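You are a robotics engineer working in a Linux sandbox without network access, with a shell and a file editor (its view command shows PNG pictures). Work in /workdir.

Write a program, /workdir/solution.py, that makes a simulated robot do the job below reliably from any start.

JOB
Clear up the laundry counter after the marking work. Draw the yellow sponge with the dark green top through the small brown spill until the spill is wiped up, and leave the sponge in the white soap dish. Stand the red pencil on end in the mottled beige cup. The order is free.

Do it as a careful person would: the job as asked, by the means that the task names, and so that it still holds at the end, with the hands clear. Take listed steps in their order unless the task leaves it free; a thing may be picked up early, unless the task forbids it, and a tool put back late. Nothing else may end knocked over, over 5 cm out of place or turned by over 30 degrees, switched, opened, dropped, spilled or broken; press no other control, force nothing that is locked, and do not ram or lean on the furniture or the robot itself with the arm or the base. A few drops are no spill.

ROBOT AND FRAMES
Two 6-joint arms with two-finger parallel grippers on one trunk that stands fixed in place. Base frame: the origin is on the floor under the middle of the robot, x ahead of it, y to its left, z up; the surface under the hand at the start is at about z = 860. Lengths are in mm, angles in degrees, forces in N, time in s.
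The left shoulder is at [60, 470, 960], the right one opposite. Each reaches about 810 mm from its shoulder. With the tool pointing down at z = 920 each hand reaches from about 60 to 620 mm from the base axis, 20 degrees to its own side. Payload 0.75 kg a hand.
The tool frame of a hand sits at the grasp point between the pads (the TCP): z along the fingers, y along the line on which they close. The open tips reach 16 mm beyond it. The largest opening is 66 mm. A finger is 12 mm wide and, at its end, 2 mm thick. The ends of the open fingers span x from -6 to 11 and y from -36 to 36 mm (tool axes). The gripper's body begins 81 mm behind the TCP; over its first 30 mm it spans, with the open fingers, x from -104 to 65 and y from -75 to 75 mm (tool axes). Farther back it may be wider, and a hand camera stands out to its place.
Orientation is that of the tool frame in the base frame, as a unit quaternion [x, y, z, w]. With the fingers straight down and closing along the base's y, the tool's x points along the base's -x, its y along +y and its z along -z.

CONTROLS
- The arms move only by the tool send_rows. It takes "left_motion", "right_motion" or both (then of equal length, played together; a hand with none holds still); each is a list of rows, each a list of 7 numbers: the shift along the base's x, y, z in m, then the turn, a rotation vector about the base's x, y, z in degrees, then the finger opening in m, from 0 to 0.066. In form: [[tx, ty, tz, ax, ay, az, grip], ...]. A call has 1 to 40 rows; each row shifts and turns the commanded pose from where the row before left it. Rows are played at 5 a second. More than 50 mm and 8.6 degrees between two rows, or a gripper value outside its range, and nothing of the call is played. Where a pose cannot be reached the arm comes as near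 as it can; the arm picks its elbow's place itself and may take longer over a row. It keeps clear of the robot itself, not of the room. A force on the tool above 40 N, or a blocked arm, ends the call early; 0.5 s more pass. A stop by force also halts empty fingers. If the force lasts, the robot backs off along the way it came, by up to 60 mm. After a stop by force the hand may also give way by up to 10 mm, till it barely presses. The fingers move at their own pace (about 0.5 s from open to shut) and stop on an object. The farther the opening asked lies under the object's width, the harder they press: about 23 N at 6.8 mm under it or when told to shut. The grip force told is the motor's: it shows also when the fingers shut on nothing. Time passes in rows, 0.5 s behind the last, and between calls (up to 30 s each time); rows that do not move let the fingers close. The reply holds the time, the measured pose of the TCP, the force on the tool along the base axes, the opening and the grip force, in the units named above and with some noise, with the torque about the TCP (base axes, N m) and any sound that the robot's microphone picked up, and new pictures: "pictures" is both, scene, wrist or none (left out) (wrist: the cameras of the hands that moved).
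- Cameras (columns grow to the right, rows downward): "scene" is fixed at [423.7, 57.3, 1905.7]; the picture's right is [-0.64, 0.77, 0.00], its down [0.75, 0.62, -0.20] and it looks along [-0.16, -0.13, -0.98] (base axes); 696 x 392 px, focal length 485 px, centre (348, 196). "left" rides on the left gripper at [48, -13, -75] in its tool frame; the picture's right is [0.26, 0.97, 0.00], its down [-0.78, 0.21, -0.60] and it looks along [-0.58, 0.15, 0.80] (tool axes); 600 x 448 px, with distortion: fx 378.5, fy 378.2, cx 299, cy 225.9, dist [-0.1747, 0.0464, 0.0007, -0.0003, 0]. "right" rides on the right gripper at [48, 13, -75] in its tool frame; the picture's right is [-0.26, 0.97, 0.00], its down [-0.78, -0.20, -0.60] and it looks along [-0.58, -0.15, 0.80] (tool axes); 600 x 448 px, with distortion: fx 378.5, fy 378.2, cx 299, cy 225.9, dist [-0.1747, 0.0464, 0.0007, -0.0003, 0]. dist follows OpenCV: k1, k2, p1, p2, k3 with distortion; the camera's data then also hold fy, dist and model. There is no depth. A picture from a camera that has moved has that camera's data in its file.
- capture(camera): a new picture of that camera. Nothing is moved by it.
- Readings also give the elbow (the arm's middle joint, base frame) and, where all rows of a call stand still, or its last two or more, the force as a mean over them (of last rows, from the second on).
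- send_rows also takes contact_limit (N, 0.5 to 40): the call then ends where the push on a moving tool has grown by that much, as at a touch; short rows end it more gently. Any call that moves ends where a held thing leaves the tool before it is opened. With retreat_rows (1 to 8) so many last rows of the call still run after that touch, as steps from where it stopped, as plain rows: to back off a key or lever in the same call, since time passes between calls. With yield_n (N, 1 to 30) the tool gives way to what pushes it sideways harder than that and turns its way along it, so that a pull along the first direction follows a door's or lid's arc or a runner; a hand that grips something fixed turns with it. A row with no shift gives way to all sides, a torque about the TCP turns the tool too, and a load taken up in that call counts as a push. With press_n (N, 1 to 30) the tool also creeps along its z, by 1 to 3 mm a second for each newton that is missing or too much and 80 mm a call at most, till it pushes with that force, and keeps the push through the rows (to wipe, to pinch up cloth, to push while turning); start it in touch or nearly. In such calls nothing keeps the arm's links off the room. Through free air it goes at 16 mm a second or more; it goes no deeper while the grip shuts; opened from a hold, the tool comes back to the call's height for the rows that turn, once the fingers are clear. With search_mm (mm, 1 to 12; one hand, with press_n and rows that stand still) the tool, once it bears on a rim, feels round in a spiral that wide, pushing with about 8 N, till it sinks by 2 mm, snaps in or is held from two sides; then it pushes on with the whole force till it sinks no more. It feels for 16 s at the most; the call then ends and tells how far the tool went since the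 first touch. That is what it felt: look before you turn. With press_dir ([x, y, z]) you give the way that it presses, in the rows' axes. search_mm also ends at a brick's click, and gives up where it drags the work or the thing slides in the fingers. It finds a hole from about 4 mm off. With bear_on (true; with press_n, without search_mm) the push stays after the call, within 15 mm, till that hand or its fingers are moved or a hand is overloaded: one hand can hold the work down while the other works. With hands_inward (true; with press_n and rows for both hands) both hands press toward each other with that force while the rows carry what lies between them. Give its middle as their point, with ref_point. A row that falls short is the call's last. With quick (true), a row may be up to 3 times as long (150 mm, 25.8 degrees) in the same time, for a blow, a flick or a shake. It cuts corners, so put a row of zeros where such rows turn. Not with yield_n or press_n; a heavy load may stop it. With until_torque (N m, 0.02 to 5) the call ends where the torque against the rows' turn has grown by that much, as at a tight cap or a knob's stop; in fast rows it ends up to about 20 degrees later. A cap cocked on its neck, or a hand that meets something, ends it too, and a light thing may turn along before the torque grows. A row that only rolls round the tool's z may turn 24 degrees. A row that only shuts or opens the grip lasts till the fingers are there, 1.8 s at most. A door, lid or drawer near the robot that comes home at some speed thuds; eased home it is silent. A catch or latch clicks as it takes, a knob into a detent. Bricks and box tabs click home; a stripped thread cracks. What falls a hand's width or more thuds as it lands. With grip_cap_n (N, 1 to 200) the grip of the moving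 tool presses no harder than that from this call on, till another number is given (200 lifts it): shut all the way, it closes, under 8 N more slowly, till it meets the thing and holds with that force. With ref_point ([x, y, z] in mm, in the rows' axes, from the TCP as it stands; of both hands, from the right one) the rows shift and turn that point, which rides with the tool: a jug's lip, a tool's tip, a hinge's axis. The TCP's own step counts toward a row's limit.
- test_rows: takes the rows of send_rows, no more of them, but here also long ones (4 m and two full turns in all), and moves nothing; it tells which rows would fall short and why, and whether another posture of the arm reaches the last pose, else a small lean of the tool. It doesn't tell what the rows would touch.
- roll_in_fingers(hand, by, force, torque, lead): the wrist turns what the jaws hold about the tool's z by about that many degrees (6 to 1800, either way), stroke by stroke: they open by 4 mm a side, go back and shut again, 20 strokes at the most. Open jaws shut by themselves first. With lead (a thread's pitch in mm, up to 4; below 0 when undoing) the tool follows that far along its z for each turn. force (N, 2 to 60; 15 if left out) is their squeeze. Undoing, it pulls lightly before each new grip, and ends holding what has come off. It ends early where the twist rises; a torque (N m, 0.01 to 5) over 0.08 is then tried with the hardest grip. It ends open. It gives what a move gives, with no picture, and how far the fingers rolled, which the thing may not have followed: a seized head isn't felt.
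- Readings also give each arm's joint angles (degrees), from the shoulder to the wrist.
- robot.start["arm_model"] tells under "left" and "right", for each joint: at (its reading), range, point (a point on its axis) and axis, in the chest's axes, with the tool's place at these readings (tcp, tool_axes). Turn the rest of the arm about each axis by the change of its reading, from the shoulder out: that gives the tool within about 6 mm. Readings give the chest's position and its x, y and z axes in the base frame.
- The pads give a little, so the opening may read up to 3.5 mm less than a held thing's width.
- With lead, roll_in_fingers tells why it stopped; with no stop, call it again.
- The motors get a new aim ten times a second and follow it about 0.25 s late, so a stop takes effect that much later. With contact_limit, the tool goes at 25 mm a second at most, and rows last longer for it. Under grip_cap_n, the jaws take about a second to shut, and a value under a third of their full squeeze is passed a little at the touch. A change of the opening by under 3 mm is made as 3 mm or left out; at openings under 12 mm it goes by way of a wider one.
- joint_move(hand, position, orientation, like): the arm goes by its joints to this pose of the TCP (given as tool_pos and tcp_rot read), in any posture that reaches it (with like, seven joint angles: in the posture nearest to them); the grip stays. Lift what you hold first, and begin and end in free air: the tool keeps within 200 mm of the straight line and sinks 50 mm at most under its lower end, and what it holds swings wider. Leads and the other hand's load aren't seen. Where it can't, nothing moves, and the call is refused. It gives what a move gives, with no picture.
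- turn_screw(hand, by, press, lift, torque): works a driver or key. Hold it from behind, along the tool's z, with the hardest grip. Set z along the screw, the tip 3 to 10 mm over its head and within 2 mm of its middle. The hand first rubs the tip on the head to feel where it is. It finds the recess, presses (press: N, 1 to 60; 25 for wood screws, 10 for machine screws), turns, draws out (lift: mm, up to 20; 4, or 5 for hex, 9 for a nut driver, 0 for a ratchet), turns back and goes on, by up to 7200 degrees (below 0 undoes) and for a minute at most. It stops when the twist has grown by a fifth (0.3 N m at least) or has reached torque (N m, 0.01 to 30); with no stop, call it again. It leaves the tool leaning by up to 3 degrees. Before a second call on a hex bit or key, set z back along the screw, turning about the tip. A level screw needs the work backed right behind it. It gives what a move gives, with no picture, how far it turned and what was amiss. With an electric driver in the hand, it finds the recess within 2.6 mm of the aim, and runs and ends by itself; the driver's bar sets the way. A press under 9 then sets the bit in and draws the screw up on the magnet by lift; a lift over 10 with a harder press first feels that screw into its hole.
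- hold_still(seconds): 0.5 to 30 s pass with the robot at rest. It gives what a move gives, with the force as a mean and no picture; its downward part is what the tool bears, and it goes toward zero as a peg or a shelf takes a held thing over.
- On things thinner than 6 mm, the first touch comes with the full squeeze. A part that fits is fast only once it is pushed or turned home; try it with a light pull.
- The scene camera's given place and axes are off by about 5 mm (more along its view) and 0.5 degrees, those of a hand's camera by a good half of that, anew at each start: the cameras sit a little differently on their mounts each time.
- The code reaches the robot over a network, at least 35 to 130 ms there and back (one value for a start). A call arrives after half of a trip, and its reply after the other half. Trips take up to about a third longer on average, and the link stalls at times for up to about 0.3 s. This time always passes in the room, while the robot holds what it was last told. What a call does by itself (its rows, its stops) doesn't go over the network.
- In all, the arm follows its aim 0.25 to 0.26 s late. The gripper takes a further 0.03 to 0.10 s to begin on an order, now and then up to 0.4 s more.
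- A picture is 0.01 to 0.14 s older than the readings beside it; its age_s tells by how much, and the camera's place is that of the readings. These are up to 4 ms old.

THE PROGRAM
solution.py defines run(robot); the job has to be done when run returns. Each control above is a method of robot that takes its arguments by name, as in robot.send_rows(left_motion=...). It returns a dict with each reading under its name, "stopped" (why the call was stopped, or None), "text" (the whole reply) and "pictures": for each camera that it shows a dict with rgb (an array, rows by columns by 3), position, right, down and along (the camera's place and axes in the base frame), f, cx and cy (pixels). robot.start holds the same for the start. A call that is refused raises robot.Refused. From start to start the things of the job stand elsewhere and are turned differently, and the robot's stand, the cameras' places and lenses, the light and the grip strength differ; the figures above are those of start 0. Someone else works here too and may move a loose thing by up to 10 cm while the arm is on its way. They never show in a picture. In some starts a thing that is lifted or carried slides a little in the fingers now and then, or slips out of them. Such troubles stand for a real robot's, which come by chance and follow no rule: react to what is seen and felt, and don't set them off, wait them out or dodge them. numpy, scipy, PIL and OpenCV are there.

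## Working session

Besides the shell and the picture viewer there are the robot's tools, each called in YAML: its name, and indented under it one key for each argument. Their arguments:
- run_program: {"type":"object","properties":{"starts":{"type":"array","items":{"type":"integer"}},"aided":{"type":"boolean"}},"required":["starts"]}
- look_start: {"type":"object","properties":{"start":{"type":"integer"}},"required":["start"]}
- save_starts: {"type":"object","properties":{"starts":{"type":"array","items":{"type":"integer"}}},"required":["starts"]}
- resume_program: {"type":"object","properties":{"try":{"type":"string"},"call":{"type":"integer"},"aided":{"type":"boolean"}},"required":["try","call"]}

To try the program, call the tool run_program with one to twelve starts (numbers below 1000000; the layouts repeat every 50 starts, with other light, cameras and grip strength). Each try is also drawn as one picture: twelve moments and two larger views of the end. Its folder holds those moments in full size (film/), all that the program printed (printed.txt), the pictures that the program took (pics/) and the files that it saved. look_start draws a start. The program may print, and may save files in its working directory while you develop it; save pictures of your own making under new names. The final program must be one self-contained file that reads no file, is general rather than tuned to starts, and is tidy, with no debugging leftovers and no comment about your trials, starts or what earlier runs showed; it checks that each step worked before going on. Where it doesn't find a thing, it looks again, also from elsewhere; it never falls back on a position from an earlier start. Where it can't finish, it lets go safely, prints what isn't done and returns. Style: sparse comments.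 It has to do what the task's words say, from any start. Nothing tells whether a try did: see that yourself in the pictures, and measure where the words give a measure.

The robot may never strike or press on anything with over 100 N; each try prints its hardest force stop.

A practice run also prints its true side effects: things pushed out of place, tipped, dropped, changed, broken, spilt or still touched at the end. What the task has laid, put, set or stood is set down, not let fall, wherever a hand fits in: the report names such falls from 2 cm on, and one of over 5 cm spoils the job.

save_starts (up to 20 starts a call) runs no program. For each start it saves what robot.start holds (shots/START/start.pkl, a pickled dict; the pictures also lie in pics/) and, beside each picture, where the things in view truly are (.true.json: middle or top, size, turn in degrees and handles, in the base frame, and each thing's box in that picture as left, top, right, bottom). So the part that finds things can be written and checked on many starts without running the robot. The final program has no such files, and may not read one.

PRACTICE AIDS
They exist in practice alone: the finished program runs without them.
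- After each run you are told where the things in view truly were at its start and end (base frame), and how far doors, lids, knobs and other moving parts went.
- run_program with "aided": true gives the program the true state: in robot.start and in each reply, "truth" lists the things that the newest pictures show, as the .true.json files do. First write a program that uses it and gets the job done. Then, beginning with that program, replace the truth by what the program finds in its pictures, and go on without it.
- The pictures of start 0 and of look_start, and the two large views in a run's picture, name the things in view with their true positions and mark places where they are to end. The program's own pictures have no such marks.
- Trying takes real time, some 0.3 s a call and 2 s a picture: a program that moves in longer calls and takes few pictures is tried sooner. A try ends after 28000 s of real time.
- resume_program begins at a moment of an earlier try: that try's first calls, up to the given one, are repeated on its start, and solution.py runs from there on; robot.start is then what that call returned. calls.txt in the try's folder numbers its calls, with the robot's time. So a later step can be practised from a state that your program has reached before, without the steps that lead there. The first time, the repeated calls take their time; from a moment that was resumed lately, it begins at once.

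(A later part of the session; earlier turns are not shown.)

```bash
cd /workdir && ls src exp && wc -l src/*.py && cat build.sh
```

```text
exp:
common.py
dbg.py
e10.py
e11.py
e12.py
e13.py
e2.py
e20.py
e21.py
e22.py
e23.py
e24.py
e25.py
e26.py
e27.py
e28.py
e3.py
e4.py
e5.py
e6.py
e7.py
e8.py
e9.py
full.py
inject.py
state.py
trace.py

src:
a_geom.py
b_view.py
c_find.py
d_hand.py
e_fit.py
f_counter.py
g_sponge.py
h_pencil.py
w_run.py
   93 src/a_geom.py
  112 src/b_view.py
  216 src/c_find.py
  297 src/d_hand.py
  304 src/e_fit.py
  206 src/f_counter.py
  469 src/g_sponge.py
  203 src/h_pencil.py
   32 src/w_run.py
 1932 total
#!/bin/bash
cd /workdir; cat src/[a-w]_*.py "$@" > solution.py; python3 -m py_compile solution.py && wc -l solution.py
```

```bash
cd /workdir && ls runs | tail -30 && ls runs/056* && cat runs/056*/printed.txt | tail -60 && cat exp/e28.py
```

```text
049_start89
050_start100
051_start100
052_start104
052_start112
052_start113
052_start114
052_start115
052_start117
052_start118
052_start119
052_start120
052_start121
052_start122
052_start123
053_start40
053_start41
053_start42
053_start43
053_start44
053_start45
053_start46
053_start47
053_start48
053_start49
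054_start42
054_start43
054_start46
055_start42
056_start42
calls.pkl
calls.txt
film
film.png
log.pkl
notes.txt
pics
printed.txt
solution.py
[348.2 -44.8 923.7] 42.2 0.9
Trouble: the sponge clings to the fingers.
held True [348.  -46.5 894.7] 52.6 True
Trouble: the sponge clings to the fingers.
held True [347.5 -47.2 892.8] 51.8 True
held False [348.8 -44.  939.3] 65.8 False
None
calls 47


def run(robot):
    robot,C=resumed(robot)
    try:
        R=C.right; R.tilt,R.lift=np.array([[0.9986975961209359, 0.006330470535093197, -0.05062644215297385], [-0.000641752987453683, 0.9937527916098416, 0.11160186970095762], [0.051016660566595005, -0.1114240293224526, 0.9924625867175965]]),-12.719513134168437
        print(R.pos,R.width,R.read('gripper_force'))
        C.view=C.picture(); C.things={n:f(C.view,C.area) for n,f in FINDERS.items()}; C.things['sponge']=None; C.map_clutter(C.view)
        C.spill=find_spill(C.view,C.area); C.covered=C.covered*0+99
        S=Sponge(C); yaw,pitch=yaw_pitch(R.rot); S.gripped=grip_on(pitch,16); S.hold(*S.gripped)
        S.taken_from,S.level=Thing(R.pos+R.rot@FINGERTIP,yaw),(R.tilt,R.lift)
        for k in range(3):
            attempt(S.recover); R.look(); print('held',bool(S.held),R.pos,R.width,R.holds)
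            if not S.held: break
        C.survey(); print(C.things['sponge'] and C.things['sponge'].xy)
    finally: robot.save(); print('calls',len(robot.calls))
```

```bash
cd /workdir && cat src/a_geom.py src/b_view.py src/c_find.py
```

```text
"""Wipe the spill with the sponge, leave it in the soap dish, and stand the pencil in the cup."""
import copy
import itertools

import cv2
import numpy as np
from scipy import ndimage
from scipy.optimize import least_squares
from scipy.spatial.transform import Rotation

TABLE = 860.0
UP = np.array([0.0, 0.0, 1.0])
DOWN = np.diag([-1.0, 1.0, -1.0])
OPEN = 66.0
TIP = 16.0


def first(option):
    return option[0]


def turn(vector):
    return Rotation.from_rotvec(np.asarray(vector, float), degrees=True).as_matrix()


def turn_of(matrix):
    return Rotation.from_matrix(matrix).as_rotvec(degrees=True)


def wrap(angle, period=360.0):
    return (angle + period / 2) % period - period / 2


def heading(vector):
    return float(np.degrees(np.arctan2(vector[1], vector[0])))


def toward(yaw):
    return np.array([np.cos(np.radians(yaw)), np.sin(np.radians(yaw)), 0.0])


def at(xy, z):
    return np.array([xy[0], xy[1], z], float)


def attitude(yaw, pitch=0.0):
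    """Fingers down, the camera facing yaw; pitch swings the fingers toward yaw."""
    return turn([0, 0, yaw]) @ turn([0, -pitch, 0]) @ DOWN


def yaw_pitch(rot):
    yaw = heading(rot[:, 1]) - 90
    return yaw, float(np.degrees(np.arctan2(rot[:, 2] @ toward(yaw), -rot[2, 2])))


class Kinematics:
    def __init__(self, model, chest):
        self.used = [i for i, (low, high) in enumerate(model["range"]) if high > low]
        self.zero, self.limits, points, axes = (
            np.array(model[key], float)[self.used] for key in ("at", "range", "point", "axis"))
        self.points = points + chest
        self.axes = axes / np.linalg.norm(axes, axis=1, keepdims=True)
        self.tcp = np.array(model["tcp"]) + chest
        self.rot = Rotation.from_matrix(np.array(model["tool_axes"]).T).as_matrix()

    def forward(self, joints):
        rot, shift, points, axes = np.eye(3), np.zeros(3), [], []
        steps = turn(self.axes * (joints - self.zero)[:, None])
        for point, axis, step in zip(self.points, self.axes, steps):
            points.append(rot @ point + shift)
            axes.append(rot @ axis)
            shift = shift + rot @ (point - step @ point)
            rot = rot @ step
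        tcp, axes = rot @ self.tcp + shift, np.array(axes)
        jacobian = np.vstack([np.radians(np.cross(axes, tcp - np.array(points)).T), axes.T])
        return tcp, rot @ self.rot, jacobian

    def inverse(self, pos, rot, joints):
        """The joint angles for a pose, found from a nearby posture, or None."""
        joints = np.array(joints, float)
        for _ in range(25):
            tcp, now, jacobian = self.forward(joints)
            miss = np.r_[pos - tcp, turn_of(rot @ now.T)]
            if np.abs(miss).max() < 0.02:
                return joints
            step = np.linalg.solve(jacobian.T @ jacobian + 1e-3 * np.eye(6), jacobian.T @ miss)
            joints += step * min(1.0, 20 / np.abs(step).max())
        return None

    def margin(self, joints):
        if joints is None:
            return -1.0
        return float(min((joints - self.limits[:, 0]).min(), (self.limits[:, 1] - joints).min()))


WOOD = np.float32([0.15, 0.31, 5.0])


def raw_tones(rgb):
    """Log red/green, log green/blue and log brightness."""
    log = np.log(rgb.astype(np.float32) + 6)
    return np.dstack([log[..., 0] - log[..., 1], log[..., 1] - log[..., 2], log[..., 1]])


def tones(rgb, cast):
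    """The tones relative to the counter's wood."""
    tone = raw_tones(rgb) - cast
    redness, warmth, light = np.moveaxis(tone, 2, 0)
    wood = (redness > 0.06) & (redness < 0.36) & (warmth > 0.19) & (warmth < 0.55) & (light > 4.4)
    return tone - (np.median(tone[wood], axis=0) if wood.mean() > 0.02 else WOOD)


def ramp(value, zero, one):
    return np.clip((value - zero) / (one - zero), 0, 1)


def sample(image, uv):
    uv = np.float32(uv)
    return cv2.remap(image, uv[..., 0], uv[..., 1], cv2.INTER_LINEAR)


class View:
    """A picture with its camera's pose."""

    def __init__(self, picture, cast=0.0, rot=None, pos=None):
        self.rgb = picture["rgb"]
        self.tone = tones(self.rgb, cast)
        self.focal = np.array([picture["f"], picture.get("fy", picture["f"])])
        self.centre = np.array([picture["cx"], picture["cy"]])
        self.dist = np.array(picture.get("dist", np.zeros(5)), float)
        axes = np.array([picture["right"], picture["down"], picture["along"]], float).T
        self.rot = Rotation.from_matrix(axes).as_matrix() if rot is None else rot
        self.pos = np.array(picture["position"], float) if pos is None else pos
        self.free = np.ones(self.rgb.shape[:2], np.float32)

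    def project(self, points, rot=None, pos=None):
        rot, pos = (self.rot, self.pos) if rot is None else (rot, pos)
        local = (np.asarray(points, float) - pos) @ rot
        depth = np.maximum(local[..., 2], 1e-3 + 0.2 * np.abs(local[..., :2]).max(-1))
        x, y = local[..., 0] / depth, local[..., 1] / depth
        k1, k2, p1, p2, k3 = self.dist
        r = x * x + y * y
        gain = 1 + r * (k1 + r * (k2 + r * k3))
        return self.centre + self.focal * np.stack(
            [x * gain + 2 * p1 * x * y + p2 * (r + 2 * x * x),
             y * gain + p1 * (r + 2 * y * y) + 2 * p2 * x * y], -1)

    def colour_cast(self):
        """How the camera tints the wood, the warmest of the counter's large surfaces."""
        spots = np.stack(np.broadcast_arrays(*np.mgrid[340:600:5, -700:700:5], TABLE), -1)
        tone = sample(raw_tones(self.rgb), self.project(spots))
        tone = tone[tone[..., 2] > max(np.percentile(tone[..., 2], 98) - 1.2, 3)]
        if len(tone) < 300:
            return 0.0
        warmth = tone[:, 0] + tone[:, 1]
        return np.median(tone[warmth > np.percentile(warmth, 70) - 0.25], axis=0) - WOOD

    def rays(self, uv):
        flat = ((np.asarray(uv, float) - self.centre) / self.focal).reshape(-1, 1, 2)
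        flat = cv2.undistortPointsIter(flat, np.eye(3), self.dist, None, None, (3, 30, 1e-8))[:, 0]
        return np.c_[flat, np.ones(len(flat))] @ self.rot.T

    def hit(self, uv, z):
        rays = self.rays(uv)
        return self.pos + rays * (z - self.pos[2]) / np.minimum(rays[:, 2:], -1e-3)


def edge_offsets(score, free, uv, normals, reach):
    """Along each normal, where score falls most steeply, and by how much."""
    steps = np.arange(-reach - 2, reach + 3)
    line = uv[:, None] + steps[None, :, None] * normals[:, None]
    profile, seen = sample(score, line), sample(free, line) > 0.99
    fall = (profile[:, :-4] + profile[:, 1:-3] - profile[:, 3:-1] - profile[:, 4:]) / 2
    fall *= seen[:, :-4] & seen[:, 4:]
    best = np.clip(np.argmax(fall * (1 - 0.3 * np.abs(steps[2:-2]) / reach), 1), 1, 2 * reach - 1)
    before, peak, after = (fall[np.arange(len(uv)), best + k] for k in (-1, 0, 1))
    nudge = np.clip(0.5 * (after - before) / np.maximum(2 * peak - before - after, 1e-6), -1, 1)
    return best - reach + nudge, peak * (before > 0) * (after > 0)


def fit_outline(outline, start, spread, stages, free, used=True):
    """Fit the parameters of outline(x) -> (points, points just outside) to edges, in stages of (score, reach).

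    Returns them with the share of visible points that lie on an edge, and those edges' summed strength."""
    x, spread = np.array(start, float), np.array(spread, float)
    for score, reach in stages:
        uv, outside = outline(x)
        normals = (outside - uv) / np.linalg.norm(outside - uv, axis=1, keepdims=True)
        offset, strength = edge_offsets(np.float32(score), free, uv, normals, reach)
        good = (strength > 0.09) & used
        if good.sum() < 8:
            return x, 0.0, 0
        edges, weight = uv + normals * offset[:, None], np.minimum(strength[good], 0.6)

        def misses(x):
            return ((outline(x)[0] - edges) * normals).sum(1)[good]

        def residuals(x):
            miss = misses(x)
            return np.r_[weight * miss / (1 + (miss / (0.3 * reach)) ** 2) ** 0.35, (x - start) / spread]

        x = least_squares(residuals, x, x_scale=spread, max_nfev=8).x
    close = np.abs(misses(x)) < 2 * reach / 3
    visible = (sample(free, uv[None])[0] > 0.99) & used
    return x, close.sum() / max(1, visible.sum()), weight[close].sum()


CELL = 2.0
CORNER = np.array([200.0, -500.0])
GRID = CORNER + CELL * np.dstack(np.mgrid[:290, :510])

SPONGE = (47.5, 32.5, 7.0)  # half length, half width, corner radius
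SPONGE_TOP = TABLE + 32
DISH = (55.0, 40.0, 20.0)
DISH_TOP = TABLE + 16
PENCIL_HALF, PAINT_HALF, PENCIL_RADIUS = 65.0, 51.0, 4.5
CUP_RADIUS, CUP_INSIDE, CUP_TOP, CUP_FLOOR = 35.5, 31.5, TABLE + 90, TABLE + 7


class Thing:
    raised = 0.0  # how much higher than usual it reaches

    def __init__(self, xy, yaw=0.0, score=1.0):
        self.xy, self.yaw, self.score = np.array(xy[:2], float), float(yaw), float(score)

    def local(self, xy):
        return (np.asarray(xy)[..., :2] - self.xy) @ turn([0, 0, self.yaw])[:2, :2]


def cells_of(points):
    return tuple(np.clip(np.int32((points[:, :2] - CORNER) / CELL), 0, np.array(GRID.shape[:2]) - 1).T)


def box_distance(local, shape):
    """Signed distance from a rounded rectangle."""
    over = np.abs(local) - np.array(shape[:2]) + shape[2]
    return np.linalg.norm(np.maximum(over, 0), axis=-1) + np.minimum(over.max(-1), 0) - shape[2]


def green(tone):
    return ramp(tone[..., 0], -0.3, -0.8) * ramp(tone[..., 1], -0.25, 0.0)


def greenish(tone):
    """Dark green, also where it is seen at a slant and looks pale."""
    return (ramp(tone[..., 0] - 0.5 * np.minimum(tone[..., 1], 0), -0.13, -0.38)
            * ramp(tone[..., 2] + 1.5 * np.minimum(tone[..., 1], 0.25), 0.14, -0.04))


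def deep_green(tone):
    """Tells the sponge from a green cloth in shadow."""
    return greenish(tone) * ramp(tone[..., 2] + 3 * (tone[..., 0] + tone[..., 1]), -1.6, -2.6)


def yellow(tone):
    return ramp(tone[..., 1], 0.08, 0.2) * ramp(tone[..., 0], 0.0, -0.08) * ramp(tone[..., 0], -0.4, -0.25)


def grey(tone):
    return ramp(tone[..., 1], -0.05, -0.19) * ramp(np.abs(tone[..., 0] + 0.12), 0.26, 0.16)


def white(tone):
    return grey(tone) * ramp(tone[..., 2], -1.2, -0.6)


def red(tone):
    return ramp(tone[..., 0] - 0.55 * np.maximum(tone[..., 1], 0), 0.2, 0.55)


def brown(tone):
    return ramp(tone[..., 1], 0.25, 0.6) * ramp(tone[..., 0], 0.12, 0.3) * (1 - red(tone))


def wooden(tone):
    """Bare counter, in light or in shadow."""
    shade = np.clip(-tone[..., 2], 0, 1.2)
    return (ramp(np.abs(tone[..., 0] - 0.06 * shade), 0.2, 0.12)
            * ramp(np.abs(tone[..., 1] - 0.07 * shade - 0.03), 0.24, 0.15)
            * ramp(tone[..., 2], -2.2, -1.7))


def from_above(view, score, z):
    """score and the seen area, resampled onto the counter's grid at height z."""
    uv = view.project(np.dstack([GRID, np.full(GRID.shape[:2], z)]))
    seen = np.float32(sample(view.free, uv) > 0.99)
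    return sample(np.float32(score), uv) * seen, seen


def best_box(view, score, z, shape, inner, outer, allowed, step=6, in_view=0.0):
    """The best place for a rounded rectangle with score in the band inner and none in outer."""
    score, seen = from_above(view, score, z)
    reach = int((np.hypot(*shape[:2]) + outer[1]) / CELL) + 1
    offsets = CELL * np.dstack(np.mgrid[-reach:reach + 1, -reach:reach + 1])
    best = Thing((0, 0), 0, -1)
    for yaw in range(0, 180, step):
        distance = box_distance(Thing((0, 0), yaw).local(offsets), shape)
        means = []
        for (low, high), least in ((inner, 0.8), (outer, 0.3)):
            kernel = np.float32((distance > low) & (distance <= high))
            total, share = (cv2.filter2D(image, -1, kernel / kernel.sum(), borderType=cv2.BORDER_CONSTANT)
                            for image in (score, seen))
            means.append(total / np.maximum(share, least))
        fit = (means[0] - 1.3 * means[1] - 1.5 * np.maximum(in_view - share, 0)) * allowed
        cell = np.unravel_index(np.argmax(fit), fit.shape)
        if fit[cell] > best.score:
            best = Thing(GRID[cell], yaw, fit[cell])
    return best


def region(near=None, radius=160.0):
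    inside = (GRID[..., 0] > 240) & (GRID[..., 0] < 730) & (np.abs(GRID[..., 1]) < 470)
    return inside if near is None else inside & (np.linalg.norm(GRID - near, axis=2) < radius)


def find_sponge(view, allowed):
    allowed = allowed & (GRID[..., 1] < 330)
    found = best_box(view, green(view.tone), SPONGE_TOP, SPONGE, (-99, -2), (4, 12), allowed)
    return found if found.score > 0.55 else None


def find_upended(view, allowed):
    """The sponge on its long side; the heading is from its green face to its foam."""
    foam, pad, z = yellow(view.tone), greenish(view.tone), TABLE + 50
    found = best_box(view, np.maximum(foam, pad), z, (47.5, 18.0, 4.0), (-99, -2), (12, 20), allowed)
    local = found.local(GRID)
    parts = [local[(box_distance(local, SPONGE) < 0) & (from_above(view, part, z)[0] > 0.5), 1] for part in (foam, pad)]
    if found.score < 0.55 or min(map(len, parts)) < 25:
        return None
    return Thing(found.xy, found.yaw + np.copysign(90, parts[0].mean() - parts[1].mean()), found.score)


def find_dish(view, allowed):
    found = best_box(view, white(view.tone), DISH_TOP - 4, DISH, (-99, -2), (4, 12), allowed, in_view=0.85)
    return found if found.score > 0.68 else None


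def find_pencil(view, allowed):
    score = red(view.tone)
    shape, allowed = (PAINT_HALF, 3.0, 0.0), allowed & (GRID[..., 1] > GRID[..., 0] - 650)
    found = best_box(view, score, TABLE + PENCIL_RADIUS, shape, (-99, 0), (6, 12), allowed, 4)
    if found.score < 0.5:
        return None
    weight = from_above(view, score, TABLE + PENCIL_RADIUS)[0]
    weight *= box_distance(found.local(GRID), (PAINT_HALF + 15, 10.0, 0.0)) < 0
    points, weight = GRID[weight > 0.3], weight[weight > 0.3]
    middle = np.average(points, 0, weight)
    axis = np.linalg.eigh(np.cov(points.T, aweights=weight))[1][:, 1]
    ends = np.percentile((points - middle) @ axis, [1, 99])
    return Thing(middle + axis * ends.mean(), heading(axis), found.score)


def ring(radius, count=48):
    angles = np.linspace(0, 2 * np.pi, count, endpoint=False)
    return radius * np.c_[np.cos(angles), np.sin(angles)]


def cup_outline(view, xy):
    """Points on the cup's silhouette, and points just outside them."""
    normals = ring(1.0)
    facing = normals @ (view.pos[:2] - xy) > CUP_RADIUS
    z = np.where(facing, TABLE + 2, CUP_TOP)
    radius = np.where(facing, CUP_RADIUS - 1.5, CUP_RADIUS)[:, None]
    return [view.project(np.c_[xy + normals * (radius + out), z]) for out in (0, 1)]


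def find_cup(view, allowed):
    """A pale ring at the rim's height, round a darker inside, on a grey body that stands on wood."""
    light, seen = from_above(view, view.tone[..., 2], CUP_TOP)
    pale = from_above(view, white(view.tone), CUP_TOP)[0]
    votes = np.zeros_like(light)
    for normal in ring(1.0, 32):
        def shifted(image, radius):
            shift = np.float32([[1, 0, -normal[1] * radius / CELL], [0, 1, -normal[0] * radius / CELL]])
            return cv2.warpAffine(image, shift, image.shape[::-1])
        rim = np.maximum(shifted(light, CUP_RADIUS - 1), shifted(light, CUP_RADIUS - 3))
        rise = ramp(rim - shifted(light, CUP_RADIUS - 8), 0.0, 0.2) * shifted(seen, CUP_RADIUS - 8)
        votes += rise * shifted(pale, CUP_RADIUS - 2) / 32
    votes *= allowed
    peaks = np.argwhere((votes == ndimage.maximum_filter(votes, 9)) & (votes > 0.2))
    best, body, wood = None, np.float32(1 - wooden(view.tone)), np.float32(wooden(view.tone))
    for cell in sorted(map(tuple, peaks), key=lambda c: -votes[c])[:12]:
        near = tuple(slice(max(c - 2, 0), c + 3) for c in cell)
        weight = np.maximum(votes[near] - 0.7 * votes[cell], 0).ravel()
        xy = np.average(GRID[near].reshape(-1, 2), 0, weight)
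        edge, outside = cup_outline(view, xy)
        filled = sample(body, (edge - 5 * (outside - edge))[None]).mean()
        alone = sample(wood, (edge + 7 * (outside - edge))[None]).mean()
        score = votes[cell] * (0.4 + 0.6 * filled) * (0.4 + 0.6 * alone)
        if score > 0.3 and (best is None or score > best.score):
            best = Thing(xy, 0, score)
    return best


def find_spill(view, allowed, least=250.0):
    """The grid points of the largest brown patch that lies on wood, or None."""
    wet = (from_above(view, brown(view.tone), TABLE)[0] > 0.5) & allowed
    wood = from_above(view, wooden(view.tone), TABLE)[0]
    labels, count = ndimage.label(ndimage.binary_opening(wet))
    best = None
    for label in range(1, count + 1):
        patch = labels == label
        area = patch.sum() * CELL ** 2
        if least < area < 12000 and (best is None or patch.sum() > len(best)):
            around = ndimage.binary_dilation(patch, iterations=5) & ~ndimage.binary_dilation(patch, iterations=2)
            if wood[around].mean() > 0.65:
                best = GRID[patch]
    return best


def residue(view, spill):
    """The points of a spill that still look browner than the wood round about, and of any patch nearby."""
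    tone, middle, cells = view.tone, spill.mean(0), cells_of(spill)
    stain = from_above(view, tone[..., 0] + tone[..., 1] + 0.13 * np.minimum(tone[..., 2], 0), TABLE)[0]
    wood = from_above(view, wooden(tone), TABLE)[0] > 0.5
    if wood[cells].mean() < 0.7:
        return spill
    left = spill[cv2.GaussianBlur(stain, (0, 0), 1.0)[cells] > np.median(stain[region(middle, 80) & wood]) + 0.25]
    patch = find_spill(view, region(middle, 110), 30)
    left = left if patch is None else np.vstack([left, patch])
    return left if len(left) > 3 else left[:0]
```

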